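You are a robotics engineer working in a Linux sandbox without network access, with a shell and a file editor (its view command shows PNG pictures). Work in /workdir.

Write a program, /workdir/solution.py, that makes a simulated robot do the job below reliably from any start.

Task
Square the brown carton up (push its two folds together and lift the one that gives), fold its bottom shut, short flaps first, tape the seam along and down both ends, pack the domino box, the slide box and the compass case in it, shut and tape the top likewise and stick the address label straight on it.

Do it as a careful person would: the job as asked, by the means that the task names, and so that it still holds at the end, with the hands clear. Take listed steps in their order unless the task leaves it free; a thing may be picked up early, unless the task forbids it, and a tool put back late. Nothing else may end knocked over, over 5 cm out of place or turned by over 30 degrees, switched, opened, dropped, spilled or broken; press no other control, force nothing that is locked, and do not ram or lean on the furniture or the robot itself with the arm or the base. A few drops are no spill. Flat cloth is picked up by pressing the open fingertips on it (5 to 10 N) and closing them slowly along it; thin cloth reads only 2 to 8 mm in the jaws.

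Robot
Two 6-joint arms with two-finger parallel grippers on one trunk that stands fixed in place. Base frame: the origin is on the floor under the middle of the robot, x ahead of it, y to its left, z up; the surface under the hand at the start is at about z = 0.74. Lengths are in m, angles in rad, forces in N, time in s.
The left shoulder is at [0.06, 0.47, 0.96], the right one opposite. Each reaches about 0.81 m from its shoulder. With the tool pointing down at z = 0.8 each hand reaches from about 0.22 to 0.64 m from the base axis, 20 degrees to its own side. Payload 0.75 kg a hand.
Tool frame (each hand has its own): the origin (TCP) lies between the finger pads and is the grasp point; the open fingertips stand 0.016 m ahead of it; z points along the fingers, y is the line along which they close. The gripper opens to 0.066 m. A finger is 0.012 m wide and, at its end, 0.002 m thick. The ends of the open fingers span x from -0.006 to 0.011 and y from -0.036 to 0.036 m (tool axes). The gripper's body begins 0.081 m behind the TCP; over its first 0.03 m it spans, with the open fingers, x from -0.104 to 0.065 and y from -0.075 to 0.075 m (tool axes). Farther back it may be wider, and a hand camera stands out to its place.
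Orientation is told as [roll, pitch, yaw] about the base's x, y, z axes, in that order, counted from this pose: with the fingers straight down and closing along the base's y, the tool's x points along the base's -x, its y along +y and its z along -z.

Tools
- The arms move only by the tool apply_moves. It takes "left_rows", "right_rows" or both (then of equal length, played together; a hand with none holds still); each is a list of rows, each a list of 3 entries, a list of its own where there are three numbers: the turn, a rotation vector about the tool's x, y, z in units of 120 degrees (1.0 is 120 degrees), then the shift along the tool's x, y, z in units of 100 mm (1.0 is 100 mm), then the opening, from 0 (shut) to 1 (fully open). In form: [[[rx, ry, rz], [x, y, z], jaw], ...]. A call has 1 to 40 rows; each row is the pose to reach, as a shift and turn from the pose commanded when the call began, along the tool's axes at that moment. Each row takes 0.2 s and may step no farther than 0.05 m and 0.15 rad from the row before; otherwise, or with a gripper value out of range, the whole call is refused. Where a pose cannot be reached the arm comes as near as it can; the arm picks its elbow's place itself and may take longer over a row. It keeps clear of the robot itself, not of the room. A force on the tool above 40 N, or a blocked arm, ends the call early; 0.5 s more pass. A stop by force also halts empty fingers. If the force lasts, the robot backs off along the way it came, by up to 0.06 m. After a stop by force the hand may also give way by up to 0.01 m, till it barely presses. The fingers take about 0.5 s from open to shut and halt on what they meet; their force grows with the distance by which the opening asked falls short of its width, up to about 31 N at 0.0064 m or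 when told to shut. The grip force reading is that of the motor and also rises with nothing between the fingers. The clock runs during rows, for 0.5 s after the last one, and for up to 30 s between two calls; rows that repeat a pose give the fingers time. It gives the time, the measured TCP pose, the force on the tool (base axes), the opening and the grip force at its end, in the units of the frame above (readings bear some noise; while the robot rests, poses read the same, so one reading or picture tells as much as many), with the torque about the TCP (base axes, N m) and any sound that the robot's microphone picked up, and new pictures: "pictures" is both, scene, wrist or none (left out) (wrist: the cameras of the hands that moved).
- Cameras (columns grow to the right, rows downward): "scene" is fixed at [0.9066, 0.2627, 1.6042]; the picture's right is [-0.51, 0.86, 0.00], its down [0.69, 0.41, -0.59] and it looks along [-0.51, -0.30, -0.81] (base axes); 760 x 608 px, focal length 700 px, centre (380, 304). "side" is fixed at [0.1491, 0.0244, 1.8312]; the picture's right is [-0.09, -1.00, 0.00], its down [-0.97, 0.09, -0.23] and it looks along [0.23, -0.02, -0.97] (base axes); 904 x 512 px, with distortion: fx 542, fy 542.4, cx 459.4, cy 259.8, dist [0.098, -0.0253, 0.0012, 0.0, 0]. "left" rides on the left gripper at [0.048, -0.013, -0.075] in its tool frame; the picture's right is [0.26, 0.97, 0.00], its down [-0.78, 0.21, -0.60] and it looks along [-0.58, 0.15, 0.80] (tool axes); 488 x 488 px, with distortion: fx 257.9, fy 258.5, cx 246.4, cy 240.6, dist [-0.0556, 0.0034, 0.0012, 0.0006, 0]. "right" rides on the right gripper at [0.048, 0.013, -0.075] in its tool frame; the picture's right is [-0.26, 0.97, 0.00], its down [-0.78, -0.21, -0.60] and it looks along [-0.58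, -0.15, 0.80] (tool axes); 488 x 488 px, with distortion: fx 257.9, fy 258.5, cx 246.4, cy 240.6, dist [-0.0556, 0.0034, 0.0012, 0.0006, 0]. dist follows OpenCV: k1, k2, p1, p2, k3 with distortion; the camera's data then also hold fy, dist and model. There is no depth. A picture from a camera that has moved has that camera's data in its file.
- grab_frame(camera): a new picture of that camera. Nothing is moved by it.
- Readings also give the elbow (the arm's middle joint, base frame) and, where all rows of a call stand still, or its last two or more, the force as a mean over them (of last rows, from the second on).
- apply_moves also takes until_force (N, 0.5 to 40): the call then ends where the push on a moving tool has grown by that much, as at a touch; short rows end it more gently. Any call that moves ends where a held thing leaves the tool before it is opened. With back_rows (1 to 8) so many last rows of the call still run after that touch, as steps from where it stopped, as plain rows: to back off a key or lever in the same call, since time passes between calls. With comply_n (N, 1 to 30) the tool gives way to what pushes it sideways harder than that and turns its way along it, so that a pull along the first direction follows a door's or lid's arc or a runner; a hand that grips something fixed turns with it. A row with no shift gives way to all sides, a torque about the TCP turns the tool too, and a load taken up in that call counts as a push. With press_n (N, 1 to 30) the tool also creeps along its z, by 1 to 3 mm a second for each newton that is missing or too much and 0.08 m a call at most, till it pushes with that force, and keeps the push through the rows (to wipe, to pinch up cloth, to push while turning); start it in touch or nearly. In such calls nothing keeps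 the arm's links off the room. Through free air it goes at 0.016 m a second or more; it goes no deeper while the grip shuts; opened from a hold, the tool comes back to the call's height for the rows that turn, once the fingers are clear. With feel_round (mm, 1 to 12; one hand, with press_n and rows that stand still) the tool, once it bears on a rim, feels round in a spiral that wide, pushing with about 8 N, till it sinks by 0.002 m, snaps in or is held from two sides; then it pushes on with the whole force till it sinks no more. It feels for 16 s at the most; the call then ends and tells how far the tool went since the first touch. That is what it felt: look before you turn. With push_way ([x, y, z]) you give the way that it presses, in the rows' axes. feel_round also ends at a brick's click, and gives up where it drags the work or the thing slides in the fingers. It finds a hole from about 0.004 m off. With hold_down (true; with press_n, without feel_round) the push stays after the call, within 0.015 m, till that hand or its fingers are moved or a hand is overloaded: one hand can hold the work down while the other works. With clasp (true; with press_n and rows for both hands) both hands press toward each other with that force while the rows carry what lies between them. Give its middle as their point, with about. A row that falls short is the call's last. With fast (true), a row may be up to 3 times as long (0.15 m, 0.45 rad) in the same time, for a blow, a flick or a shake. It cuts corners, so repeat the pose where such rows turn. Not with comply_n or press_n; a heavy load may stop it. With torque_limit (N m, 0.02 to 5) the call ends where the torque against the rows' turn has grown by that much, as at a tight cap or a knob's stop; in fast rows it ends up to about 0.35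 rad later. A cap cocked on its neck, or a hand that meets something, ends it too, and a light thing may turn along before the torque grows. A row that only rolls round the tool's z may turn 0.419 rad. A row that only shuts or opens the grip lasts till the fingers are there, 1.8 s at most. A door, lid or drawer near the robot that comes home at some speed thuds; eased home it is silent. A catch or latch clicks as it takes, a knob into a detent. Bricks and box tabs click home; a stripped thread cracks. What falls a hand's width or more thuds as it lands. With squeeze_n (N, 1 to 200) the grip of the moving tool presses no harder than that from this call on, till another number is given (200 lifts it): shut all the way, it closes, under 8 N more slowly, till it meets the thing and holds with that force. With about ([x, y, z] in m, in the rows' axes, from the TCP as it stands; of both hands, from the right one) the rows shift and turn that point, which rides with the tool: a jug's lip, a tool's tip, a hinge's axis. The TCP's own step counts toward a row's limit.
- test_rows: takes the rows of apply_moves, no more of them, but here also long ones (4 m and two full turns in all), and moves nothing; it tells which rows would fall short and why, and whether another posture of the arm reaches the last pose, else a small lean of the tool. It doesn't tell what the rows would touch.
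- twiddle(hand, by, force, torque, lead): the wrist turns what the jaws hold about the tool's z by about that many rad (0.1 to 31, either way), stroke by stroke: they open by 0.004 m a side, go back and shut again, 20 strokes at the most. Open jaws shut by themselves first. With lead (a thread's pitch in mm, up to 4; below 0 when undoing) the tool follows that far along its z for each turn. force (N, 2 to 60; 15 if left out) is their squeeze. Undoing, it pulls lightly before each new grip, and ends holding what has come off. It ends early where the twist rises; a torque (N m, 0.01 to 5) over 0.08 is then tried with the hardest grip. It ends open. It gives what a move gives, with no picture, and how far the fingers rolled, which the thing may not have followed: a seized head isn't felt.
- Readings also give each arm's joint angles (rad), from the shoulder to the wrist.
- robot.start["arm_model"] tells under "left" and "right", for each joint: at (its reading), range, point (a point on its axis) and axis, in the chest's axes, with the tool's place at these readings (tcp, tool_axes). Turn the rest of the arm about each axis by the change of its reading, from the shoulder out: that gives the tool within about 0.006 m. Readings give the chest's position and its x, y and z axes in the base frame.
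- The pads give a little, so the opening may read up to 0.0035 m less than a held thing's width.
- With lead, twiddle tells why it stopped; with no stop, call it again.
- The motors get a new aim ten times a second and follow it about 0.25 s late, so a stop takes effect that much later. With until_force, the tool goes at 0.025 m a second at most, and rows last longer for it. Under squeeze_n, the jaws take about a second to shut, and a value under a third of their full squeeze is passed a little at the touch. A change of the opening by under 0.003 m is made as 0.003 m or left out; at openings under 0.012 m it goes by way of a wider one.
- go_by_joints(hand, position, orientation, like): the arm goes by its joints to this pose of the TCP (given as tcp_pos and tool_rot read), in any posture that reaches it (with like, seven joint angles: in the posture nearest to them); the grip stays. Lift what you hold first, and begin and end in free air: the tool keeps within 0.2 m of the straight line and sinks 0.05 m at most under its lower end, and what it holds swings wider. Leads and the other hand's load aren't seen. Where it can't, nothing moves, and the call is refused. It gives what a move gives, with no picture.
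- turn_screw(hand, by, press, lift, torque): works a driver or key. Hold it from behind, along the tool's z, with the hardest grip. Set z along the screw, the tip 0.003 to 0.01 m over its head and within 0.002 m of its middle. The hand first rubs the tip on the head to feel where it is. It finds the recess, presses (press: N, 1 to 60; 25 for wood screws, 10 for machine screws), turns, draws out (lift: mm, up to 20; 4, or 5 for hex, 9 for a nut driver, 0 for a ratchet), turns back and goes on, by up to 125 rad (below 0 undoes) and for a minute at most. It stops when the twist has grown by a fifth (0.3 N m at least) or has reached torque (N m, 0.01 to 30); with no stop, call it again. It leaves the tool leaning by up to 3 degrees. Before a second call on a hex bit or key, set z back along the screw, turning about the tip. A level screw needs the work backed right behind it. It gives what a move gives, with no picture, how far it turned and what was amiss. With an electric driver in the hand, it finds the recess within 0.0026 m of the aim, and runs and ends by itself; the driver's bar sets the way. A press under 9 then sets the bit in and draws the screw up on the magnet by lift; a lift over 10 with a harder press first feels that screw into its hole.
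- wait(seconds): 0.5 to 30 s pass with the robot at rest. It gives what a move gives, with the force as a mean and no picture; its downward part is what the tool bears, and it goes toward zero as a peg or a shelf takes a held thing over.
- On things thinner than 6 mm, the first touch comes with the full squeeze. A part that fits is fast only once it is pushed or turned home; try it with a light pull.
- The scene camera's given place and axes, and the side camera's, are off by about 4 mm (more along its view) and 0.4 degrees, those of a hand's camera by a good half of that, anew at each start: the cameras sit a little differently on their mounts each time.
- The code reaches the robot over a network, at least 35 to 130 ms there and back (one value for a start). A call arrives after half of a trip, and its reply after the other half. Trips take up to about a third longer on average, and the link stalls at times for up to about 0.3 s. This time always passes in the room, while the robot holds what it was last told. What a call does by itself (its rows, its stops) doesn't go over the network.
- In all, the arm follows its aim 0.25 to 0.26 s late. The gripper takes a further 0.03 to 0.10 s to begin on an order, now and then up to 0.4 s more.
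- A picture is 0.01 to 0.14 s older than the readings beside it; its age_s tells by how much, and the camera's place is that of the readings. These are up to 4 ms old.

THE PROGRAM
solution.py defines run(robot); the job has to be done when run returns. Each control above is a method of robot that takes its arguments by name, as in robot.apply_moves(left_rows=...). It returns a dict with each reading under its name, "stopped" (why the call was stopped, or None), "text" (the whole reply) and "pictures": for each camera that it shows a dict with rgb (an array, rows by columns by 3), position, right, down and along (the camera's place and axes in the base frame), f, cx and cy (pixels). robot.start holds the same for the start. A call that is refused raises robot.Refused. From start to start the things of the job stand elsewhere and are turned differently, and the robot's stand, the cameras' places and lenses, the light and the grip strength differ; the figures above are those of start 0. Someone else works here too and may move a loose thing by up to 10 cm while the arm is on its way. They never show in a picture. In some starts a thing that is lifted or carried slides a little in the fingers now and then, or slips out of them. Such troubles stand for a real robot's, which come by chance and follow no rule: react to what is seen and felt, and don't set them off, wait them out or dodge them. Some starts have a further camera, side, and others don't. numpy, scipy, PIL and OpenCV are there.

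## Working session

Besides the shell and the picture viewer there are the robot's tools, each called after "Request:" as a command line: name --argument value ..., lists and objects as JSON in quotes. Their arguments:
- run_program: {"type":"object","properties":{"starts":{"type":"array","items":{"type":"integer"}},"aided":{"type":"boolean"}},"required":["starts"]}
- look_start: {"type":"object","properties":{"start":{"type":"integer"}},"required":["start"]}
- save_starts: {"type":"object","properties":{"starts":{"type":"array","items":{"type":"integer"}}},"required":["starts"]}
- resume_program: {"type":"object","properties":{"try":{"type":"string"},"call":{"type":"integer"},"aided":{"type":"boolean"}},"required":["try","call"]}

Start 0 reads:
time_s: 0.0
left_tcp_pos: [0.3752, 0.1818, 0.9924]
left_tool_rot: [0.012, 0.012, -0.004]
left_wrist_force: [0.1, 0.7, 0.0]
left_ft_torque: [0.0, -0.02, 0.01]
left_width: 0.066
left_gripper_force: 0.0
left_joint angles: [0.742, 0.257, 0.0, 1.457, 0.0, 1.445, 0.737]
left_elbow: [0.1591, 0.3797, 1.2351]
right_tcp_pos: [0.3863, -0.1558, 0.9713]
right_tool_rot: [-0.011, 0.012, 0.005]
right_wrist_force: [-0.7, 0.0, -0.6]
right_ft_torque: [0.01, -0.02, -0.03]
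right_width: 0.066
right_gripper_force: 0.1
right_joint angles: [0.766, 0.356, 0.0, 1.381, 0.0, 1.422, 0.761]
right_elbow: [0.1751, -0.3591, 1.2211]
chest position: [0.0, -0.0001, 0.9599]
chest axes: [[1.0, 0.0, 0.0], [0.0, 1.0, 0.0], [0.0, 0.0, 1.0]]
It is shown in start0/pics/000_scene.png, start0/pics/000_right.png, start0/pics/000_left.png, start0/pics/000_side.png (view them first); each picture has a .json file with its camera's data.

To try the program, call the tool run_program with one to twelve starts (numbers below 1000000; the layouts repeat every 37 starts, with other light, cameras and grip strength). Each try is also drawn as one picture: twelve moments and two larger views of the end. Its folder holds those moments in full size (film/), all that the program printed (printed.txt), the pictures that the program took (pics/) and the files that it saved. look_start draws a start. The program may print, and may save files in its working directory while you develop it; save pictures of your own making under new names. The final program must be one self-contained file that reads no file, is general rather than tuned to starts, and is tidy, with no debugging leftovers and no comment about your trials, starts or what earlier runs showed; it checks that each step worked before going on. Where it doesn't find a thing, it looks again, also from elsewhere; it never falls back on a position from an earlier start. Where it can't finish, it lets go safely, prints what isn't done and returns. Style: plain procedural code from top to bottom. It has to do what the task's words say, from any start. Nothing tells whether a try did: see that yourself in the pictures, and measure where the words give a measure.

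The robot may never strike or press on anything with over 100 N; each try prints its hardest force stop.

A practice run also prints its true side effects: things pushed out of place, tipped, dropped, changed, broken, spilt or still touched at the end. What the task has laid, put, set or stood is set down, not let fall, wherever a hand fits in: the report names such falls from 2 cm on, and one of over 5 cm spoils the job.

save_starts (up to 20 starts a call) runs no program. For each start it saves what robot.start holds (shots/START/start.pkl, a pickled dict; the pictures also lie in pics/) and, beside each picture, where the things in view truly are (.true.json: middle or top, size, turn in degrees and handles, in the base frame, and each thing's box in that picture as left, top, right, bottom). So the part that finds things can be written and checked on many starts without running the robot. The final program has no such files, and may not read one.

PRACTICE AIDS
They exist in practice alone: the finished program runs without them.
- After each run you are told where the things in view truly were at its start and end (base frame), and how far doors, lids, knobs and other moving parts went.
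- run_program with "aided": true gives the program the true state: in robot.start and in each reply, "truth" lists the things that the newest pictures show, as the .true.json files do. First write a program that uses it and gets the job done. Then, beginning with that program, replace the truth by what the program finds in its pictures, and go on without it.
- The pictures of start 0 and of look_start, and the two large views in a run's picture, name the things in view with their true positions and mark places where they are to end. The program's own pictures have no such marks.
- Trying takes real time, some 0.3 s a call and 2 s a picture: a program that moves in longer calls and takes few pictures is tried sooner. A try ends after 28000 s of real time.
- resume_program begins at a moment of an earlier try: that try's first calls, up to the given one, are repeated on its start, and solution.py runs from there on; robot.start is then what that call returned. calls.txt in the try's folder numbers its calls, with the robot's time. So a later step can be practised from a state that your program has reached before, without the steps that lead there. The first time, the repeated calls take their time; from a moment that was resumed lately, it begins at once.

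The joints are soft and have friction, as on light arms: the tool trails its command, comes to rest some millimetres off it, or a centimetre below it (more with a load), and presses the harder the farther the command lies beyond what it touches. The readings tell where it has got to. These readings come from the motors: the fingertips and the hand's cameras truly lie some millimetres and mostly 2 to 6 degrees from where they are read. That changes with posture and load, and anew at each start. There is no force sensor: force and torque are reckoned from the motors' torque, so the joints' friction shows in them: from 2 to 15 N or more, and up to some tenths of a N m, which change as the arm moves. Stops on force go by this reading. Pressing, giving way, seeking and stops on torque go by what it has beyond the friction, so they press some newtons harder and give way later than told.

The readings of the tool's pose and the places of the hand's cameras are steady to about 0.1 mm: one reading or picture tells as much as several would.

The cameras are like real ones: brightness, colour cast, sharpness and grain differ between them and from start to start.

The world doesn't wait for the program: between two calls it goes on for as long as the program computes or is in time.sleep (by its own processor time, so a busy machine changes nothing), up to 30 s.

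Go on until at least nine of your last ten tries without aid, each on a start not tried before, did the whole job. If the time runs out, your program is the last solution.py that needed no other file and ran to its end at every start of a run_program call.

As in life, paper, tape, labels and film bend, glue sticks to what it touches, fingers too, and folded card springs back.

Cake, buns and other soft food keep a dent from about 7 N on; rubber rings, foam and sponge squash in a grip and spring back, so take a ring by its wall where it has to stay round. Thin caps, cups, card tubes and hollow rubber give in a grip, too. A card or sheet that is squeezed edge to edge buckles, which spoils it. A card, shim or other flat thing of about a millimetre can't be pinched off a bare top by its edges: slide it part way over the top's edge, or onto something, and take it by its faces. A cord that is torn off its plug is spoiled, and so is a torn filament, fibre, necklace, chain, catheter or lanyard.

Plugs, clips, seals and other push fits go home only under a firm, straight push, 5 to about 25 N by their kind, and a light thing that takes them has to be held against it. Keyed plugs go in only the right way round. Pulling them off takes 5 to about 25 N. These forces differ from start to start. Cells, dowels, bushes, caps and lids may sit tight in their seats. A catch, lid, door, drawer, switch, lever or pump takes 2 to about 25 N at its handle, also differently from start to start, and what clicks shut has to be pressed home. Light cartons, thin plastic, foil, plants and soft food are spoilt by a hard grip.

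```bash
cd /workdir; ls -laR . | head -50; cat start0/pics/*.json | head -200; nproc; free -g
```

```text
.:
total 16
drwxr-xr-x  4 agent agent 4096 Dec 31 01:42 .
drwxr-xr-x 22 root  root  4096 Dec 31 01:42 ..
drwxr-xr-x  2 agent agent 4096 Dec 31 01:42 pics
drwxr-xr-x  3 agent agent 4096 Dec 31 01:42 start0

./pics:
total 8
drwxr-xr-x 2 agent agent 4096 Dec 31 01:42 .
drwxr-xr-x 4 agent agent 4096 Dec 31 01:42 ..

./start0:
total 12
drwxr-xr-x 3 agent agent 4096 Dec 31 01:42 .
drwxr-xr-x 4 agent agent 4096 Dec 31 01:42 ..
drwxr-xr-x 2 agent agent 4096 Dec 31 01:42 pics

./start0/pics:
total 2036
drwxr-xr-x 2 agent agent   4096 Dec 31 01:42 .
drwxr-xr-x 3 agent agent   4096 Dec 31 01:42 ..
-rw-r--r-- 1 agent agent    274 Jan  1  1970 000_left.json
-rw-r--r-- 1 agent agent 352910 Jan  1  1970 000_left.png
-rw-r--r-- 1 agent agent    278 Jan  1  1970 000_right.json
-rw-r--r-- 1 agent agent 295859 Jan  1  1970 000_right.png
-rw-r--r-- 1 agent agent    198 Jan  1  1970 000_scene.json
-rw-r--r-- 1 agent agent 687846 Jan  1  1970 000_scene.png
-rw-r--r-- 1 agent agent    273 Jan  1  1970 000_side.json
-rw-r--r-- 1 agent agent 714680 Jan  1  1970 000_side.png
{"position": [0.3282, 0.1679, 1.0674], "right": [-0.2518, 0.9677, 0.015], "down": [0.784, 0.1949, 0.5894], "along": [0.5674, 0.1602, -0.8077], "f": 257.9, "cx": 246.4, "cy": 240.6, "fy": 258.5, "dist": [-0.0556, 0.0034, 0.0012, 0.0006, 0], "model": "radial", "age_s": 0.043}{"position": [0.3379, -0.1442, 1.0469], "right": [0.251, 0.9679, -0.0135], "down": [0.7834, -0.1949, 0.5902], "along": [0.5685, -0.1587, -0.8072], "f": 257.9, "cx": 246.4, "cy": 240.6, "fy": 258.5, "dist": [-0.0556, 0.0034, 0.0012, 0.0006, 0], "model": "radial", "age_s": 0.054}{"position": [0.9066, 0.2627, 1.6042], "right": [-0.5122, 0.8589, 0.0], "down":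 [0.6939, 0.4138, -0.5893], "along": [-0.5062, -0.3018, -0.8079], "f": 700.0, "cx": 380.0, "cy": 304.0, "age_s": 0.036}{"position": [0.1491, 0.0244, 1.8312], "right": [-0.0943, -0.9955, 0.0], "down": [-0.9691, 0.0918, -0.2291], "along": [0.2281, -0.0216, -0.9734], "f": 542.0, "cx": 459.4, "cy": 259.8, "fy": 542.4, "dist": [0.098, -0.0253, 0.0012, 0.0, 0], "model": "radial", "age_s": 0.047}2
               total        used        free      shared  buff/cache   available
Mem:               3           0           3           0           0           3
Swap:              0           0           0
```

View /workdir/start0/pics/000_scene.png

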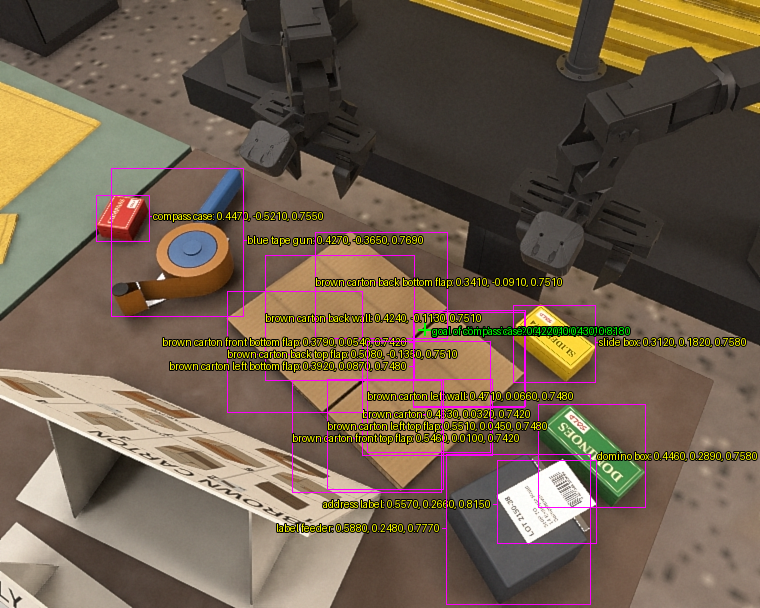

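View /workdir/start0/pics/000_side.png

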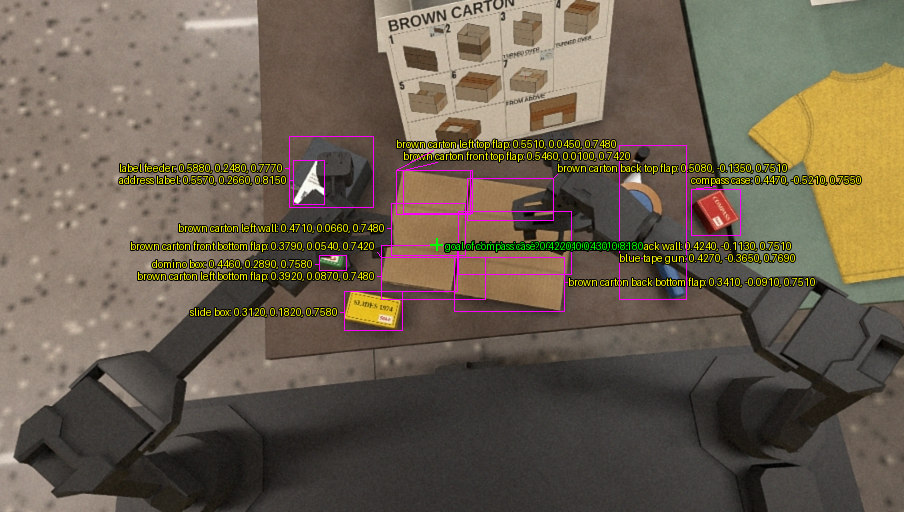

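View /workdir/start0/pics/000_left.png

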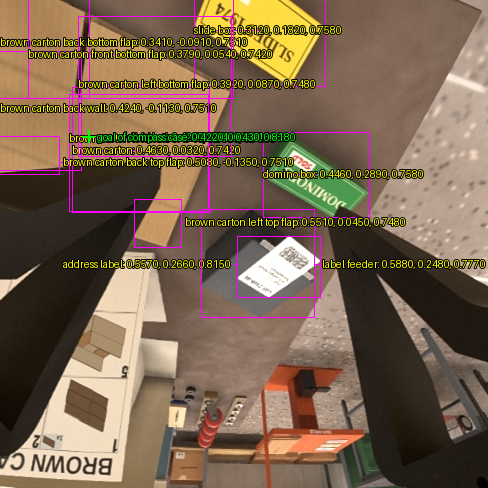

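View /workdir/start0/pics/000_right.png

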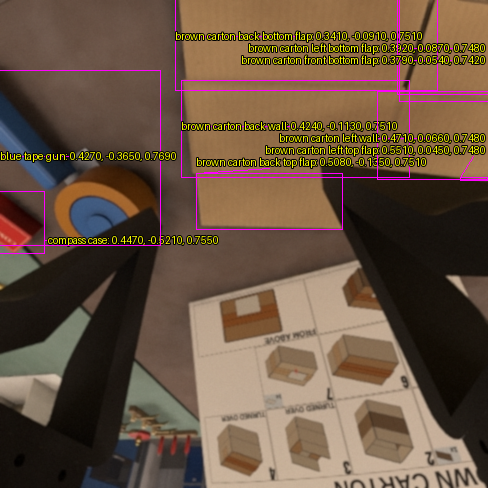

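Request:
save_starts --starts '[0,1,2,3,4,5,6,7,8,9,10,11,12,13,14,15,16,17,18,19]'

```text
shots/0: start.pkl, pics/000_scene.true.json, pics/000_right.true.json, pics/000_left.true.json, pics/000_side.true.json
shots/1: start.pkl, pics/000_scene.true.json, pics/000_right.true.json, pics/000_left.true.json, pics/000_side.true.json
shots/2: start.pkl, pics/000_scene.true.json, pics/000_right.true.json, pics/000_left.true.json, pics/000_side.true.json
shots/3: start.pkl, pics/000_scene.true.json, pics/000_right.true.json, pics/000_left.true.json, pics/000_side.true.json
shots/4: start.pkl, pics/000_scene.true.json, pics/000_right.true.json, pics/000_left.true.json, pics/000_side.true.json
shots/5: start.pkl, pics/000_scene.true.json, pics/000_right.true.json, pics/000_left.true.json, pics/000_side.true.json
shots/6: start.pkl, pics/000_scene.true.json, pics/000_right.true.json, pics/000_left.true.json, pics/000_side.true.json
shots/7: start.pkl, pics/000_scene.true.json, pics/000_right.true.json, pics/000_left.true.json, pics/000_side.true.json
shots/8: start.pkl, pics/000_scene.true.json, pics/000_right.true.json, pics/000_left.true.json, pics/000_side.true.json
shots/9: start.pkl, pics/000_scene.true.json, pics/000_right.true.json, pics/000_left.true.json, pics/000_side.true.json
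shots/10: start.pkl, pics/000_scene.true.json, pics/000_right.true.json, pics/000_left.true.json, pics/000_side.true.json
shots/11: start.pkl, pics/000_scene.true.json, pics/000_right.true.json, pics/000_left.true.json, pics/000_side.true.json
shots/12: start.pkl, pics/000_scene.true.json, pics/000_right.true.json, pics/000_left.true.json, pics/000_side.true.json
shots/13: start.pkl, pics/000_scene.true.json, pics/000_right.true.json, pics/000_left.true.json, pics/000_side.true.json
shots/14: start.pkl, pics/000_scene.true.json, pics/000_right.true.json, pics/000_left.true.json, pics/000_side.true.json
shots/15: start.pkl, pics/000_scene.true.json, pics/000_right.true.json, pics/000_left.true.json, pics/000_side.true.json
shots/16: start.pkl, pics/000_scene.true.json, pics/000_right.true.json, pics/000_left.true.json, pics/000_side.true.json
shots/17: start.pkl, pics/000_scene.true.json, pics/000_right.true.json, pics/000_left.true.json, pics/000_side.true.json
shots/18: start.pkl, pics/000_scene.true.json, pics/000_right.true.json, pics/000_left.true.json, pics/000_side.true.json
shots/19: start.pkl, pics/000_scene.true.json, pics/000_right.true.json, pics/000_left.true.json, pics/000_side.true.json
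```

Request:
save_starts --starts '[20,21,22,23,24,25,26,27,28,29,30,31,32,33,34,35,36]'

```text
shots/20: start.pkl, pics/000_scene.true.json, pics/000_right.true.json, pics/000_left.true.json, pics/000_side.true.json
shots/21: start.pkl, pics/000_scene.true.json, pics/000_right.true.json, pics/000_left.true.json, pics/000_side.true.json
shots/22: start.pkl, pics/000_scene.true.json, pics/000_right.true.json, pics/000_left.true.json, pics/000_side.true.json
shots/23: start.pkl, pics/000_scene.true.json, pics/000_right.true.json, pics/000_left.true.json, pics/000_side.true.json
shots/24: start.pkl, pics/000_scene.true.json, pics/000_right.true.json, pics/000_left.true.json, pics/000_side.true.json
shots/25: start.pkl, pics/000_scene.true.json, pics/000_right.true.json, pics/000_left.true.json, pics/000_side.true.json
shots/26: start.pkl, pics/000_scene.true.json, pics/000_right.true.json, pics/000_left.true.json, pics/000_side.true.json
shots/27: start.pkl, pics/000_scene.true.json, pics/000_right.true.json, pics/000_left.true.json, pics/000_side.true.json
shots/28: start.pkl, pics/000_scene.true.json, pics/000_right.true.json, pics/000_left.true.json, pics/000_side.true.json
shots/29: start.pkl, pics/000_scene.true.json, pics/000_right.true.json, pics/000_left.true.json, pics/000_side.true.json
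shots/30: start.pkl, pics/000_scene.true.json, pics/000_right.true.json, pics/000_left.true.json, pics/000_side.true.json
shots/31: start.pkl, pics/000_scene.true.json, pics/000_right.true.json, pics/000_left.true.json, pics/000_side.true.json
shots/32: start.pkl, pics/000_scene.true.json, pics/000_right.true.json, pics/000_left.true.json, pics/000_side.true.json
shots/33: start.pkl, pics/000_scene.true.json, pics/000_right.true.json, pics/000_left.true.json, pics/000_side.true.json
shots/34: start.pkl, pics/000_scene.true.json, pics/000_right.true.json, pics/000_left.true.json, pics/000_side.true.json
shots/35: start.pkl, pics/000_scene.true.json, pics/000_right.true.json, pics/000_left.true.json, pics/000_side.true.json
shots/36: start.pkl, pics/000_scene.true.json, pics/000_right.true.json, pics/000_left.true.json, pics/000_side.true.json
```

```bash
cd /workdir; ls -R shots/0; cat shots/0/pics/000_scene.true.json | python3 -m json.tool --compact | head -c 9000; python3 -c "
import pickle
s=pickle.load(open('shots/0/start.pkl','rb'))
for k,v in s.items():
    if k!='pictures': print(k, v)
    else:
        for c,p in v.items(): print(c,{a:(b if a!='rgb' else b.shape) for a,b in p.items()})
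"; python3 -V; pip list 2>/dev/null
```

```text
shots/0:
pics
start.pkl

shots/0/pics:
000_left.json
000_left.png
000_left.true.json
000_right.json
000_right.png
000_right.true.json
000_scene.json
000_scene.png
000_scene.true.json
000_side.json
000_side.png
000_side.true.json
{"time_s":0.0,"things":[{"name":"brown carton","centre":[0.463,0.032,0.742],"size":[0.22,0.096,0.004],"yaw":-105.0,"tilt":0,"foot_top_z":[0.74,0.743],"box":[362,379,492,455]},{"name":"domino box","centre":[0.446,0.289,0.758],"size":[0.125,0.052,0.036],"yaw":-109.0,"tilt":0,"foot_top_z":[0.74,0.776],"box":[538,404,645,507]},{"name":"brown carton inside","top":[0.422,0.043,0.818],"size":[0.208,0.138],"yaw":-105.0},{"name":"slide box","centre":[0.312,0.182,0.758],"size":[0.1,0.055,0.036],"yaw":-107.0,"tilt":0,"foot_top_z":[0.74,0.776],"box":[513,305,595,382]},{"name":"compass case","centre":[0.447,-0.521,0.755],"size":[0.07,0.056,0.03],"yaw":-160.0,"tilt":0,"foot_top_z":[0.74,0.77],"box":[96,195,149,241]},{"name":"address label","centre":[0.557,0.266,0.815],"size":[0.062,0.095,0.0],"yaw":-120.0,"tilt":0,"foot_top_z":[0.814,0.816],"box":[497,460,596,543]},{"name":"brown carton back wall","centre":[0.424,-0.113,0.751],"moves":"turns","axis":[-0.97,0.25,0.0],"pivot":[0.397,-0.219,0.749],"now":178.0,"shut_open":[90.0,0.0],"box":[265,255,414,380]},{"name":"brown carton back bottom flap","centre":[0.341,-0.091,0.751],"handles":[[0.303,-0.118,0.751]],"moves":"turns","axis":[-0.25,-0.97,0.0],"pivot":[0.378,-0.101,0.751],"now":0.0,"shut_open":[90.0,0.0],"box":[315,232,447,338]},{"name":"brown carton back top flap","centre":[0.508,-0.135,0.751],"handles":[[0.537,-0.142,0.751]],"moves":"turns","axis":[0.25,0.97,0.0],"pivot":[0.471,-0.125,0.751],"now":0.0,"shut_open":[90.0,0.0],"box":[227,291,362,412]},{"name":"brown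 carton left bottom flap","centre":[0.392,0.087,0.748],"handles":[[0.357,0.071,0.749]],"moves":"turns","axis":[-0.25,-0.97,0.03],"pivot":[0.429,0.077,0.748],"now":0.0,"shut_open":[90.0,0.0],"box":[413,312,524,407]},{"name":"brown carton front bottom flap","centre":[0.379,0.054,0.742],"handles":[[0.359,0.096,0.742]],"moves":"turns","axis":[0.25,0.97,0.0],"pivot":[0.416,0.044,0.742],"now":0.0,"shut_open":[90.0,0.0],"box":[413,310,525,406]},{"name":"brown carton left wall","centre":[0.471,0.066,0.748],"moves":"turns","axis":[-0.97,0.25,0.0],"pivot":[0.452,-0.006,0.749],"now":2.0,"shut_open":[90.0,0.0],"box":[367,341,490,452]},{"name":"blue tape gun","centre":[0.427,-0.365,0.769],"size":[0.307,0.125,0.058],"yaw":11.0,"tilt":0,"foot_top_z":[0.74,0.798],"handles":[[0.339,-0.4,0.769]],"box":[111,168,243,316]},{"name":"label feeder","centre":[0.588,0.248,0.777],"size":[0.12,0.118,0.075],"yaw":-120.0,"tilt":0,"foot_top_z":[0.74,0.815],"box":[446,454,590,604]},{"name":"brown carton front top flap","centre":[0.546,0.01,0.742],"handles":[[0.575,0.003,0.742]],"moves":"turns","axis":[-0.25,-0.97,0.0],"pivot":[0.509,0.02,0.742],"now":0.0,"shut_open":[90.0,0.0],"box":[292,380,441,492]},{"name":"brown carton left top flap","centre":[0.551,0.045,0.748],"handles":[[0.58,0.038,0.748]],"moves":"turns","axis":[0.25,0.97,-0.03],"pivot":[0.514,0.055,0.748],"now":0.0,"shut_open":[90.0,0.0],"box":[327,379,443,489]}]}
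stopped None
text time_s: 0.0
left_tcp_pos: [0.3752, 0.1818, 0.9924]
left_tool_rot: [0.012, 0.012, -0.004]
left_wrist_force: [0.1, 0.7, 0.0]
left_ft_torque: [0.0, -0.02, 0.01]
left_width: 0.066
left_gripper_force: 0.0
left_joint angles: [0.742, 0.257, 0.0, 1.457, 0.0, 1.445, 0.737]
left_elbow: [0.1591, 0.3797, 1.2351]
right_tcp_pos: [0.3863, -0.1558, 0.9713]
right_tool_rot: [-0.011, 0.012, 0.005]
right_wrist_force: [-0.7, 0.0, -0.6]
right_ft_torque: [0.01, -0.02, -0.03]
right_width: 0.066
right_gripper_force: 0.1
right_joint angles: [0.766, 0.356, 0.0, 1.381, 0.0, 1.422, 0.761]
right_elbow: [0.1751, -0.3591, 1.2211]
chest position: [0.0, -0.0001, 0.9599]
chest axes: [[1.0, 0.0, 0.0], [0.0, 1.0, 0.0], [0.0, 0.0, 1.0]]
time_s 0.0
left_tcp_pos [0.3752, 0.1818, 0.9924]
left_tool_rot [0.012, 0.012, -0.004]
left_wrist_force [0.1, 0.7, 0.0]
left_ft_torque [0.0, -0.02, 0.01]
left_width 0.066
left_gripper_force 0.0
left_joint angles [0.742, 0.257, 0.0, 1.457, 0.0, 1.445, 0.737]
left_elbow [0.1591, 0.3797, 1.2351]
right_tcp_pos [0.3863, -0.1558, 0.9713]
right_tool_rot [-0.011, 0.012, 0.005]
right_wrist_force [-0.7, 0.0, -0.6]
right_ft_torque [0.01, -0.02, -0.03]
right_width 0.066
right_gripper_force 0.1
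right_joint angles [0.766, 0.356, 0.0, 1.381, 0.0, 1.422, 0.761]
right_elbow [0.1751, -0.3591, 1.2211]
chest position [0.0, -0.0001, 0.9599]
chest axes [[1.0, 0.0, 0.0], [0.0, 1.0, 0.0], [0.0, 0.0, 1.0]]
scene {'position': array([0.9066, 0.2627, 1.6042]), 'right': array([-0.5122,  0.8589,  0.    ]), 'down': array([ 0.6939,  0.4138, -0.5893]), 'along': array([-0.5062, -0.3018, -0.8079]), 'f': 700.0, 'cx': 380.0, 'cy': 304.0, 'age_s': 0.036, 'rgb': (608, 760, 3)}
right {'position': array([ 0.3379, -0.1442,  1.0469]), 'right': array([ 0.251 ,  0.9679, -0.0135]), 'down': array([ 0.7834, -0.1949,  0.5902]), 'along': array([ 0.5685, -0.1587, -0.8072]), 'f': 257.9, 'cx': 246.4, 'cy': 240.6, 'fy': 258.5, 'dist': array([-0.0556,  0.0034,  0.0012,  0.0006,  0.    ]), 'model': 'radial', 'age_s': 0.054, 'rgb': (488, 488, 3)}
left {'position': array([0.3282, 0.1679, 1.0674]), 'right': array([-0.2518,  0.9677,  0.015 ]), 'down': array([0.784 , 0.1949, 0.5894]), 'along': array([ 0.5674,  0.1602, -0.8077]), 'f': 257.9, 'cx': 246.4, 'cy': 240.6, 'fy': 258.5, 'dist': array([-0.0556,  0.0034,  0.0012,  0.0006,  0.    ]), 'model': 'radial', 'age_s': 0.043, 'rgb': (488, 488, 3)}
side {'position': array([0.1491, 0.0244, 1.8312]), 'right': array([-0.0943, -0.9955,  0.    ]), 'down': array([-0.9691,  0.0918, -0.2291]), 'along': array([ 0.2281, -0.0216, -0.9734]), 'f': 542.0, 'cx': 459.4, 'cy': 259.8, 'fy': 542.4, 'dist': array([ 0.098 , -0.0253,  0.0012,  0.    ,  0.    ]), 'model': 'radial', 'age_s': 0.047, 'rgb': (512, 904, 3)}
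arm_model {'left': {'at': [0.74089, 0.25691, 0.0, 1.4577, 0.00017, 1.44496, 0.73618], 'range': [[-3.05433, 3.05433], [-1.81514, 1.22173], [0.0, 0.0], [0.03491, 3.10669], [-3.05433, 3.05433], [-1.8326, 2.19911], [-3.05433, 3.05433]], 'point': [[0.06, 0.47, -0.048], [0.06, 0.47, 0.0], [0.06, 0.47, 0.0], [0.1587, 0.3797, 0.275], [0.3048, 0.2461, 0.2464], [0.3778, 0.1793, 0.2321], [0.3764, 0.1805, 0.1274]], 'axis': [[0.0, 0.0, -1.0], [0.675, 0.7378, 0.0], [0.0, 0.0, 0.0], [0.675, 0.7378, 0.0], [-0.7302, 0.668, 0.1432], [0.675, 0.7379, -0.0001], [0.0132, -0.0119, 0.9998]], 'slides': [False, False, False, False, False, False, False], 'tcp': [0.3752, 0.1817, 0.0324], 'tool_axes': [[-0.9999, 0.0038, 0.0125], [0.004, 0.9999, 0.0119], [-0.0124, 0.0119, -0.9999]]}, 'right': {'at': [0.76637, 0.35535, 0.0, 1.38125, 0.00035, 1.42157, 0.76044], 'range': [[-3.05433, 3.05433], [-1.81514, 1.22173], [0.0, 0.0], [0.03491, 3.10669], [-3.05433, 3.05433], [-1.8326, 2.19911], [-3.05433, 3.05433]], 'point': [[0.06, -0.47, -0.0481], [0.06, -0.47, 0.0], [0.06, -0.47, 0.0], [0.1754, -0.3589, 0.2605], [0.3175, -0.2221, 0.2275], [0.3886, -0.1537, 0.211], [0.3873, -0.1548, 0.1063]], 'axis': [[0.0, 0.0, 1.0], [-0.6936, 0.7204, 0.0], [0.0, 0.0, 0.0], [-0.6936, 0.7204, 0.0], [0.7105, 0.684, -0.1652], [-0.6935, 0.7204, 0.0004], [-0.0123, -0.0113, -0.9999]], 'slides': [False, False, False, False, False, False, False], 'tcp': [0.3862, -0.1559, 0.0113], 'tool_axes': [[-0.9999, -0.0051, 0.0116], [-0.0052, 0.9999, -0.0112], [-0.0115, -0.0113, -0.9999]]}}
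Python 3.13.15
```

```bash
cd /workdir; python3 -c "
import numpy, scipy, cv2, PIL; print(numpy.__version__, scipy.__version__, cv2.__version__, PIL.__version__)
try:
    import matplotlib; print('mpl')
except Exception as e: print(e)
try:
    import mujoco; print('mj')
except Exception as e: print(e)
"; which gcc g++ cc
mkdir -p tmp
python3 - <<'E'
import cv2, numpy as np, json, os
for k in range(4):
    ims=[]
    for s in range(k*9,k*9+9):
        im=cv2.imread(f'shots/{s}/pics/000_scene.png')
        im=cv2.resize(im,(608,486),interpolation=cv2.INTER_AREA)
        cv2.putText(im,str(s),(10,30),0,1,(0,255,0),2)
        ims.append(im)
    cv2.imwrite(f'tmp/m{k}.jpg',np.vstack([np.hstack(ims[i*3:i*3+3]) for i in range(3)]))
for s in range(37):
    T={}
    for c in ['scene','side','left','right']:
        f=f'shots/{s}/pics/000_{c}.true.json'
        if os.path.exists(f):
            for t in json.load(open(f))['things']: T[t['name']]=t
    print(s, os.path.exists(f'shots/{s}/pics/000_side.png'))
    for n,t in T.items():
        if 'size' in t and 'inside' not in n: print('   ',n,t.get('centre'),t['size'],t['yaw'])
E
```

```text
2.3.5 1.16.1 4.12.0 12.3.0
No module named 'matplotlib'
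mj
0 True
    brown carton [0.463, 0.032, 0.742] [0.22, 0.096, 0.004] -105.0
    domino box [0.446, 0.289, 0.758] [0.125, 0.052, 0.036] -109.0
    slide box [0.312, 0.182, 0.758] [0.1, 0.055, 0.036] -107.0
    compass case [0.447, -0.521, 0.755] [0.07, 0.056, 0.03] -160.0
    address label [0.557, 0.266, 0.815] [0.062, 0.095, 0.0] -120.0
    blue tape gun [0.427, -0.365, 0.769] [0.307, 0.125, 0.058] 11.0
    label feeder [0.588, 0.248, 0.777] [0.12, 0.118, 0.075] -120.0
1 True
    brown carton [0.5, 0.218, 0.742] [0.22, 0.096, 0.004] -90.0
    domino box [0.484, 0.44, 0.758] [0.125, 0.052, 0.036] -108.0
    slide box [0.382, 0.386, 0.758] [0.1, 0.055, 0.036] -97.0
    compass case [0.515, -0.285, 0.755] [0.07, 0.056, 0.03] 5.0
    address label [0.575, 0.458, 0.815] [0.062, 0.095, 0.0] -90.0
    blue tape gun [0.504, -0.153, 0.769] [0.307, 0.125, 0.058] 10.0
    label feeder [0.611, 0.458, 0.777] [0.12, 0.118, 0.075] -90.0
2 True
    brown carton [0.353, 0.15, 0.742] [0.22, 0.096, 0.004] -88.0
    domino box [0.363, 0.446, 0.758] [0.125, 0.052, 0.036] 27.0
    slide box [0.329, 0.318, 0.758] [0.1, 0.055, 0.036] -177.0
    compass case [0.358, -0.398, 0.755] [0.07, 0.056, 0.03] -28.0
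    address label [0.476, 0.358, 0.815] [0.062, 0.095, 0.0] -90.0
    label feeder [0.511, 0.357, 0.777] [0.12, 0.118, 0.075] -90.0
    blue tape gun [0.404, -0.254, 0.769] [0.307, 0.125, 0.058] 10.0
3 True
    domino box [0.39, 0.351, 0.758] [0.125, 0.052, 0.036] 162.0
    slide box [0.323, 0.248, 0.758] [0.1, 0.055, 0.036] 13.0
    compass case [0.313, -0.446, 0.755] [0.07, 0.056, 0.03] -3.0
    address label [0.533, 0.309, 0.815] [0.062, 0.095, 0.0] -112.0
    label feeder [0.566, 0.295, 0.777] [0.12, 0.118, 0.075] -112.0
4 True
    brown carton [0.435, 0.027, 0.742] [0.22, 0.096, 0.004] -118.0
    domino box [0.356, 0.363, 0.758] [0.125, 0.052, 0.036] -173.0
    slide box [0.336, 0.265, 0.758] [0.1, 0.055, 0.036] 23.0
    compass case [0.359, -0.44, 0.755] [0.07, 0.056, 0.03] 19.0
    address label [0.474, 0.298, 0.815] [0.062, 0.095, 0.0] -99.0
    label feeder [0.509, 0.293, 0.777] [0.12, 0.118, 0.075] -99.0
    blue tape gun [0.475, -0.272, 0.769] [0.307, 0.125, 0.058] 9.0
5 True
    brown carton [0.375, 0.129, 0.742] [0.22, 0.096, 0.004] -98.0
    domino box [0.359, 0.411, 0.758] [0.125, 0.052, 0.036] 30.0
    slide box [0.314, 0.298, 0.758] [0.1, 0.055, 0.036] -168.0
    compass case [0.379, -0.427, 0.755] [0.07, 0.056, 0.03] -137.0
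    address label [0.605, 0.339, 0.815] [0.062, 0.095, 0.0] -81.0
6 True
    brown carton [0.377, 0.137, 0.742] [0.22, 0.096, 0.004] -89.0
    domino box [0.297, 0.487, 0.758] [0.125, 0.052, 0.036] 138.0
    slide box [0.274, 0.357, 0.758] [0.1, 0.055, 0.036] -32.0
    compass case [0.433, -0.373, 0.755] [0.07, 0.056, 0.03] -38.0
    address label [0.502, 0.394, 0.815] [0.062, 0.095, 0.0] -111.0
    label feeder [0.535, 0.381, 0.777] [0.12, 0.118, 0.075] -111.0
    blue tape gun [0.408, -0.203, 0.769] [0.307, 0.125, 0.058] 10.0
7 True
    brown carton [0.45, 0.067, 0.742] [0.22, 0.096, 0.004] -90.0
    domino box [0.465, 0.415, 0.758] [0.125, 0.052, 0.036] -172.0
    slide box [0.336, 0.245, 0.758] [0.1, 0.055, 0.036] 113.0
    compass case [0.44, -0.412, 0.755] [0.07, 0.056, 0.03] 0.0
    address label [0.526, 0.308, 0.815] [0.062, 0.095, 0.0] -90.0
    label feeder [0.561, 0.307, 0.777] [0.12, 0.118, 0.075] -90.0
    blue tape gun [0.454, -0.304, 0.769] [0.307, 0.125, 0.058] 10.0
8 True
    brown carton [0.469, 0.084, 0.742] [0.22, 0.096, 0.004] -91.0
    domino box [0.444, 0.315, 0.758] [0.125, 0.052, 0.036] -117.0
    slide box [0.338, 0.247, 0.758] [0.1, 0.055, 0.036] -75.0
    compass case [0.607, -0.453, 0.755] [0.07, 0.056, 0.03] 128.0
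    address label [0.592, 0.336, 0.815] [0.062, 0.095, 0.0] -94.0
    blue tape gun [0.488, -0.29, 0.769] [0.307, 0.125, 0.058] 14.0
    label feeder [0.628, 0.334, 0.777] [0.12, 0.118, 0.075] -94.0
9 True
    brown carton [0.45, 0.067, 0.742] [0.22, 0.096, 0.004] -90.0
    domino box [0.402, 0.382, 0.758] [0.125, 0.052, 0.036] 126.0
    slide box [0.284, 0.271, 0.758] [0.1, 0.055, 0.036] -89.0
    compass case [0.492, -0.448, 0.755] [0.07, 0.056, 0.03] -164.0
    address label [0.526, 0.308, 0.815] [0.062, 0.095, 0.0] -90.0
    label feeder [0.561, 0.307, 0.777] [0.12, 0.118, 0.075] -90.0
    blue tape gun [0.454, -0.304, 0.769] [0.307, 0.125, 0.058] 10.0
10 True
    brown carton [0.367, 0.112, 0.742] [0.22, 0.096, 0.004] -82.0
    domino box [0.392, 0.441, 0.758] [0.125, 0.052, 0.036] 22.0
    slide box [0.47, 0.323, 0.758] [0.1, 0.055, 0.036] -11.0
    compass case [0.432, -0.369, 0.755] [0.07, 0.056, 0.03] -165.0
    address label [0.594, 0.331, 0.815] [0.062, 0.095, 0.0] -59.0
    blue tape gun [0.446, -0.216, 0.769] [0.307, 0.125, 0.058] 9.0
11 True
    brown carton [0.398, 0.115, 0.742] [0.22, 0.096, 0.004] -98.0
    domino box [0.512, 0.395, 0.758] [0.125, 0.052, 0.036] 35.0
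    slide box [0.299, 0.337, 0.758] [0.1, 0.055, 0.036] 101.0
    compass case [0.474, -0.435, 0.755] [0.07, 0.056, 0.03] -83.0
    address label [0.619, 0.319, 0.815] [0.062, 0.095, 0.0] -88.0
    label feeder [0.654, 0.32, 0.777] [0.12, 0.118, 0.075] -88.0
12 True
    brown carton [0.45, 0.117, 0.742] [0.22, 0.096, 0.004] -90.0
    domino box [0.429, 0.336, 0.758] [0.125, 0.052, 0.036] 72.0
    slide box [0.317, 0.297, 0.758] [0.1, 0.055, 0.036] 9.0
    compass case [0.518, -0.4, 0.755] [0.07, 0.056, 0.03] 123.0
    address label [0.526, 0.358, 0.815] [0.062, 0.095, 0.0] -90.0
    label feeder [0.561, 0.357, 0.777] [0.12, 0.118, 0.075] -90.0
13 True
    brown carton [0.399, 0.188, 0.742] [0.22, 0.096, 0.004] -92.0
    domino box [0.341, 0.537, 0.758] [0.125, 0.052, 0.036] -7.0
    slide box [0.33, 0.419, 0.758] [0.1, 0.055, 0.036] 134.0
    compass case [0.404, -0.337, 0.755] [0.07, 0.056, 0.03] -3.0
    address label [0.531, 0.51, 0.815] [0.062, 0.095, 0.0] -102.0
    label feeder [0.565, 0.503, 0.777] [0.12, 0.118, 0.075] -102.0
    blue tape gun [0.475, -0.182, 0.769] [0.307, 0.125, 0.058] -8.0
14 True
    brown carton [0.443, 0.168, 0.742] [0.22, 0.096, 0.004] -97.0
    domino box [0.419, 0.459, 0.758] [0.125, 0.052, 0.036] -40.0
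    slide box [0.424, 0.337, 0.758] [0.1, 0.055, 0.036] -4.0
    compass case [0.523, -0.332, 0.755] [0.07, 0.056, 0.03] 85.0
    address label [0.615, 0.385, 0.815] [0.062, 0.095, 0.0] -83.0
    label feeder [0.65, 0.39, 0.777] [0.12, 0.118, 0.075] -83.0
    blue tape gun [0.48, -0.184, 0.769] [0.307, 0.125, 0.058] 6.0
15 True
    brown carton [0.387, 0.123, 0.742] [0.22, 0.096, 0.004] -72.0
    domino box [0.37, 0.432, 0.758] [0.125, 0.052, 0.036] 12.0
    slide box [0.444, 0.319, 0.758] [0.1, 0.055, 0.036] -40.0
    compass case [0.357, -0.422, 0.755] [0.07, 0.056, 0.03] -56.0
    address label [0.566, 0.329, 0.815] [0.062, 0.095, 0.0] -63.0
    label feeder [0.597, 0.345, 0.777] [0.12, 0.118, 0.075] -63.0
16 True
    brown carton [0.4, 0.018, 0.742] [0.22, 0.096, 0.004] -90.0
    domino box [0.364, 0.308, 0.758] [0.125, 0.052, 0.036] 155.0
    slide box [0.248, 0.19, 0.758] [0.1, 0.055, 0.036] 130.0
    compass case [0.474, -0.494, 0.755] [0.07, 0.056, 0.03] -97.0
    address label [0.475, 0.258, 0.815] [0.062, 0.095, 0.0] -90.0
    label feeder [0.511, 0.258, 0.777] [0.12, 0.118, 0.075] -90.0
    blue tape gun [0.404, -0.353, 0.769] [0.307, 0.125, 0.058] 10.0
17 True
    brown carton [0.362, 0.058, 0.742] [0.22, 0.096, 0.004] -74.0
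    domino box [0.447, 0.347, 0.758] [0.125, 0.052, 0.036] 58.0
    slide box [0.318, 0.249, 0.758] [0.1, 0.055, 0.036] 171.0
    compass case [0.489, -0.442, 0.755] [0.07, 0.056, 0.03] 135.0
    address label [0.597, 0.267, 0.815] [0.062, 0.095, 0.0] -79.0
    blue tape gun [0.447, -0.298, 0.769] [0.307, 0.125, 0.058] 9.0
    label feeder [0.632, 0.274, 0.777] [0.12, 0.118, 0.075] -79.0
18 True
    brown carton [0.374, 0.078, 0.742] [0.22, 0.096, 0.004] -82.0
    domino box [0.363, 0.435, 0.758] [0.125, 0.052, 0.036] 12.0
    slide box [0.42, 0.302, 0.758] [0.1, 0.055, 0.036] 0.0
    compass case [0.335, -0.394, 0.755] [0.07, 0.056, 0.03] 167.0
    address label [0.599, 0.357, 0.815] [0.062, 0.095, 0.0] -89.0
    blue tape gun [0.514, -0.27, 0.769] [0.307, 0.125, 0.058] 0.0
19 True
    brown carton [0.45, 0.117, 0.742] [0.22, 0.096, 0.004] -90.0
    domino box [0.334, 0.414, 0.758] [0.125, 0.052, 0.036] 1.0
    slide box [0.328, 0.298, 0.758] [0.1, 0.055, 0.036] -150.0
    compass case [0.442, -0.441, 0.755] [0.07, 0.056, 0.03] -67.0
    address label [0.526, 0.358, 0.815] [0.062, 0.095, 0.0] -90.0
    label feeder [0.561, 0.357, 0.777] [0.12, 0.118, 0.075] -90.0
    blue tape gun [0.454, -0.254, 0.769] [0.307, 0.125, 0.058] 10.0
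20 True
    brown carton [0.41, 0.19, 0.742] [0.22, 0.096, 0.004] -80.0
    domino box [0.401, 0.47, 0.758] [0.125, 0.052, 0.036] 175.0
    slide box [0.366, 0.368, 0.758] [0.1, 0.055, 0.036] 7.0
    compass case [0.505, -0.376, 0.755] [0.07, 0.056, 0.03] -166.0
    address label [0.536, 0.401, 0.815] [0.062, 0.095, 0.0] -109.0
    label feeder [0.569, 0.389, 0.777] [0.12, 0.118, 0.075] -109.0
    blue tape gun [0.45, -0.167, 0.769] [0.307, 0.125, 0.058] 29.0
21 True
    brown carton [0.461, 0.024, 0.742] [0.22, 0.096, 0.004] -95.0
    domino box [0.339, 0.329, 0.758] [0.125, 0.052, 0.036] 118.0
    slide box [0.359, 0.184, 0.758] [0.1, 0.055, 0.036] 1.0
    compass case [0.402, -0.497, 0.755] [0.07, 0.056, 0.03] -71.0
    address label [0.491, 0.27, 0.815] [0.062, 0.095, 0.0] -77.0
    blue tape gun [0.464, -0.327, 0.769] [0.307, 0.125, 0.058] 14.0
    label feeder [0.526, 0.278, 0.777] [0.12, 0.118, 0.075] -77.0
22 True
    brown carton [0.45, 0.167, 0.742] [0.22, 0.096, 0.004] -90.0
    domino box [0.3, 0.352, 0.758] [0.125, 0.052, 0.036] -110.0
    slide box [0.422, 0.347, 0.758] [0.1, 0.055, 0.036] -145.0
    compass case [0.365, -0.365, 0.755] [0.07, 0.056, 0.03] 26.0
    address label [0.526, 0.408, 0.815] [0.062, 0.095, 0.0] -90.0
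    label feeder [0.561, 0.407, 0.777] [0.12, 0.118, 0.075] -90.0
    blue tape gun [0.454, -0.204, 0.769] [0.307, 0.125, 0.058] 10.0
23 True
    brown carton [0.464, 0.109, 0.742] [0.22, 0.096, 0.004] -99.0
    domino box [0.461, 0.361, 0.758] [0.125, 0.052, 0.036] 96.0
    slide box [0.331, 0.292, 0.758] [0.1, 0.055, 0.036] 25.0
    compass case [0.427, -0.384, 0.755] [0.07, 0.056, 0.03] -34.0
    address label [0.582, 0.319, 0.815] [0.062, 0.095, 0.0] -84.0
    label feeder [0.617, 0.323, 0.777] [0.12, 0.118, 0.075] -84.0
24 True
    brown carton [0.497, 0.02, 0.742] [0.22, 0.096, 0.004] -106.0
    domino box [0.36, 0.369, 0.758] [0.125, 0.052, 0.036] 169.0
    slide box [0.528, 0.249, 0.758] [0.1, 0.055, 0.036] 79.0
    compass case [0.505, -0.492, 0.755] [0.07, 0.056, 0.03] -35.0
    address label [0.624, 0.327, 0.815] [0.062, 0.095, 0.0] -89.0
    label feeder [0.66, 0.328, 0.777] [0.12, 0.118, 0.075] -89.0
    blue tape gun [0.478, -0.33, 0.769] [0.307, 0.125, 0.058] 15.0
25 True
    brown carton [0.5, 0.167, 0.742] [0.22, 0.096, 0.004] -90.0
    domino box [0.415, 0.445, 0.758] [0.125, 0.052, 0.036] 1.0
    slide box [0.398, 0.338, 0.758] [0.1, 0.055, 0.036] 44.0
    compass case [0.491, -0.374, 0.755] [0.07, 0.056, 0.03] -151.0
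    address label [0.576, 0.408, 0.815] [0.062, 0.095, 0.0] -90.0
    blue tape gun [0.504, -0.204, 0.769] [0.307, 0.125, 0.058] 10.0
    label feeder [0.611, 0.407, 0.777] [0.12, 0.118, 0.075] -90.0
26 True
    brown carton [0.474, 0.148, 0.742] [0.22, 0.096, 0.004] -114.0
    domino box [0.488, 0.523, 0.758] [0.125, 0.052, 0.036] -35.0
    slide box [0.411, 0.395, 0.758] [0.1, 0.055, 0.036] -32.0
    compass case [0.526, -0.319, 0.755] [0.07, 0.056, 0.03] 39.0
    address label [0.647, 0.429, 0.815] [0.062, 0.095, 0.0] -66.0
    blue tape gun [0.512, -0.144, 0.769] [0.307, 0.125, 0.058] 12.0
    label feeder [0.68, 0.443, 0.777] [0.12, 0.118, 0.075] -66.0
27 True
    brown carton [0.45, 0.117, 0.742] [0.22, 0.096, 0.004] -90.0
    domino box [0.364, 0.445, 0.758] [0.125, 0.052, 0.036] -20.0
    slide box [0.325, 0.289, 0.758] [0.1, 0.055, 0.036] 147.0
    compass case [0.375, -0.421, 0.755] [0.07, 0.056, 0.03] 157.0
    address label [0.526, 0.358, 0.815] [0.062, 0.095, 0.0] -90.0
    label feeder [0.561, 0.357, 0.777] [0.12, 0.118, 0.075] -90.0
    blue tape gun [0.454, -0.254, 0.769] [0.307, 0.125, 0.058] 10.0
28 True
    brown carton [0.405, 0.129, 0.742] [0.22, 0.096, 0.004] -78.0
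    domino box [0.339, 0.427, 0.758] [0.125, 0.052, 0.036] -173.0
    slide box [0.391, 0.305, 0.758] [0.1, 0.055, 0.036] 13.0
    compass case [0.502, -0.401, 0.755] [0.07, 0.056, 0.03] 141.0
    address label [0.531, 0.383, 0.815] [0.062, 0.095, 0.0] -70.0
    blue tape gun [0.447, -0.23, 0.769] [0.307, 0.125, 0.058] 16.0
    label feeder [0.565, 0.395, 0.777] [0.12, 0.118, 0.075] -70.0
29 True
    brown carton [0.459, 0.139, 0.742] [0.22, 0.096, 0.004] -101.0
    domino box [0.458, 0.501, 0.758] [0.125, 0.052, 0.036] -163.0
    slide box [0.477, 0.364, 0.758] [0.1, 0.055, 0.036] -99.0
    compass case [0.356, -0.386, 0.755] [0.07, 0.056, 0.03] 118.0
    address label [0.609, 0.408, 0.815] [0.062, 0.095, 0.0] -93.0
    label feeder [0.645, 0.406, 0.777] [0.12, 0.118, 0.075] -93.0
30 True
    brown carton [0.489, 0.117, 0.742] [0.22, 0.096, 0.004] -97.0
    domino box [0.327, 0.371, 0.758] [0.125, 0.052, 0.036] 84.0
    slide box [0.295, 0.232, 0.758] [0.1, 0.055, 0.036] -89.0
    compass case [0.447, -0.384, 0.755] [0.07, 0.056, 0.03] -91.0
    address label [0.451, 0.402, 0.815] [0.062, 0.095, 0.0] -106.0
    label feeder [0.486, 0.393, 0.777] [0.12, 0.118, 0.075] -106.0
    blue tape gun [0.461, -0.245, 0.769] [0.307, 0.125, 0.058] 8.0
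31 True
    brown carton [0.45, 0.117, 0.742] [0.22, 0.096, 0.004] -90.0
    domino box [0.349, 0.365, 0.758] [0.125, 0.052, 0.036] 11.0
    slide box [0.471, 0.462, 0.758] [0.1, 0.055, 0.036] 0.0
    compass case [0.47, -0.401, 0.755] [0.07, 0.056, 0.03] 92.0
    address label [0.526, 0.358, 0.815] [0.062, 0.095, 0.0] -90.0
    label feeder [0.561, 0.357, 0.777] [0.12, 0.118, 0.075] -90.0
    blue tape gun [0.454, -0.254, 0.769] [0.307, 0.125, 0.058] 10.0
32 True
    brown carton [0.45, 0.117, 0.742] [0.22, 0.096, 0.004] -90.0
    domino box [0.361, 0.453, 0.758] [0.125, 0.052, 0.036] -20.0
    slide box [0.401, 0.33, 0.758] [0.1, 0.055, 0.036] -26.0
    compass case [0.377, -0.398, 0.755] [0.07, 0.056, 0.03] -170.0
    address label [0.526, 0.358, 0.815] [0.062, 0.095, 0.0] -90.0
    label feeder [0.561, 0.357, 0.777] [0.12, 0.118, 0.075] -90.0
    blue tape gun [0.454, -0.254, 0.769] [0.307, 0.125, 0.058] 10.0
33 True
    brown carton [0.453, 0.065, 0.742] [0.22, 0.096, 0.004] -127.0
    domino box [0.412, 0.416, 0.758] [0.125, 0.052, 0.036] -158.0
    slide box [0.399, 0.3, 0.758] [0.1, 0.055, 0.036] -28.0
    compass case [0.39, -0.381, 0.755] [0.07, 0.056, 0.03] -2.0
    address label [0.57, 0.316, 0.815] [0.062, 0.095, 0.0] -86.0
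    label feeder [0.605, 0.318, 0.777] [0.12, 0.118, 0.075] -86.0
    blue tape gun [0.439, -0.254, 0.769] [0.307, 0.125, 0.058] 1.0
34 True
    brown carton [0.45, 0.068, 0.742] [0.22, 0.096, 0.004] -90.0
    domino box [0.367, 0.368, 0.758] [0.125, 0.052, 0.036] -2.0
    slide box [0.328, 0.248, 0.758] [0.1, 0.055, 0.036] 160.0
    compass case [0.431, -0.482, 0.755] [0.07, 0.056, 0.03] -152.0
    address label [0.525, 0.308, 0.815] [0.062, 0.095, 0.0] -90.0
    label feeder [0.561, 0.308, 0.777] [0.12, 0.118, 0.075] -90.0
    blue tape gun [0.454, -0.303, 0.769] [0.307, 0.125, 0.058] 10.0
35 True
    brown carton [0.468, 0.119, 0.742] [0.22, 0.096, 0.004] -83.0
    domino box [0.364, 0.424, 0.758] [0.125, 0.052, 0.036] -177.0
    slide box [0.34, 0.313, 0.758] [0.1, 0.055, 0.036] 59.0
    compass case [0.477, -0.397, 0.755] [0.07, 0.056, 0.03] -19.0
    address label [0.536, 0.336, 0.815] [0.062, 0.095, 0.0] -73.0
    label feeder [0.57, 0.346, 0.777] [0.12, 0.118, 0.075] -73.0
    blue tape gun [0.463, -0.227, 0.769] [0.307, 0.125, 0.058] 16.0
36 True
    brown carton [0.45, 0.117, 0.742] [0.22, 0.096, 0.004] -90.0
    domino box [0.364, 0.437, 0.758] [0.125, 0.052, 0.036] -164.0
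    slide box [0.323, 0.32, 0.758] [0.1, 0.055, 0.036] 99.0
    compass case [0.507, -0.399, 0.755] [0.07, 0.056, 0.03] -40.0
    address label [0.526, 0.358, 0.815] [0.062, 0.095, 0.0] -90.0
    label feeder [0.561, 0.357, 0.777] [0.12, 0.118, 0.075] -90.0
    blue tape gun [0.454, -0.254, 0.769] [0.307, 0.125, 0.058] 10.0which: no gcc in (/usr/local/sbin:/usr/local/bin:/usr/sbin:/usr/bin:/sbin:/bin)
which: no g++ in (/usr/local/sbin:/usr/local/bin:/usr/sbin:/usr/bin:/sbin:/bin)
which: no cc in (/usr/local/sbin:/usr/local/bin:/usr/sbin:/usr/bin:/sbin:/bin)
```

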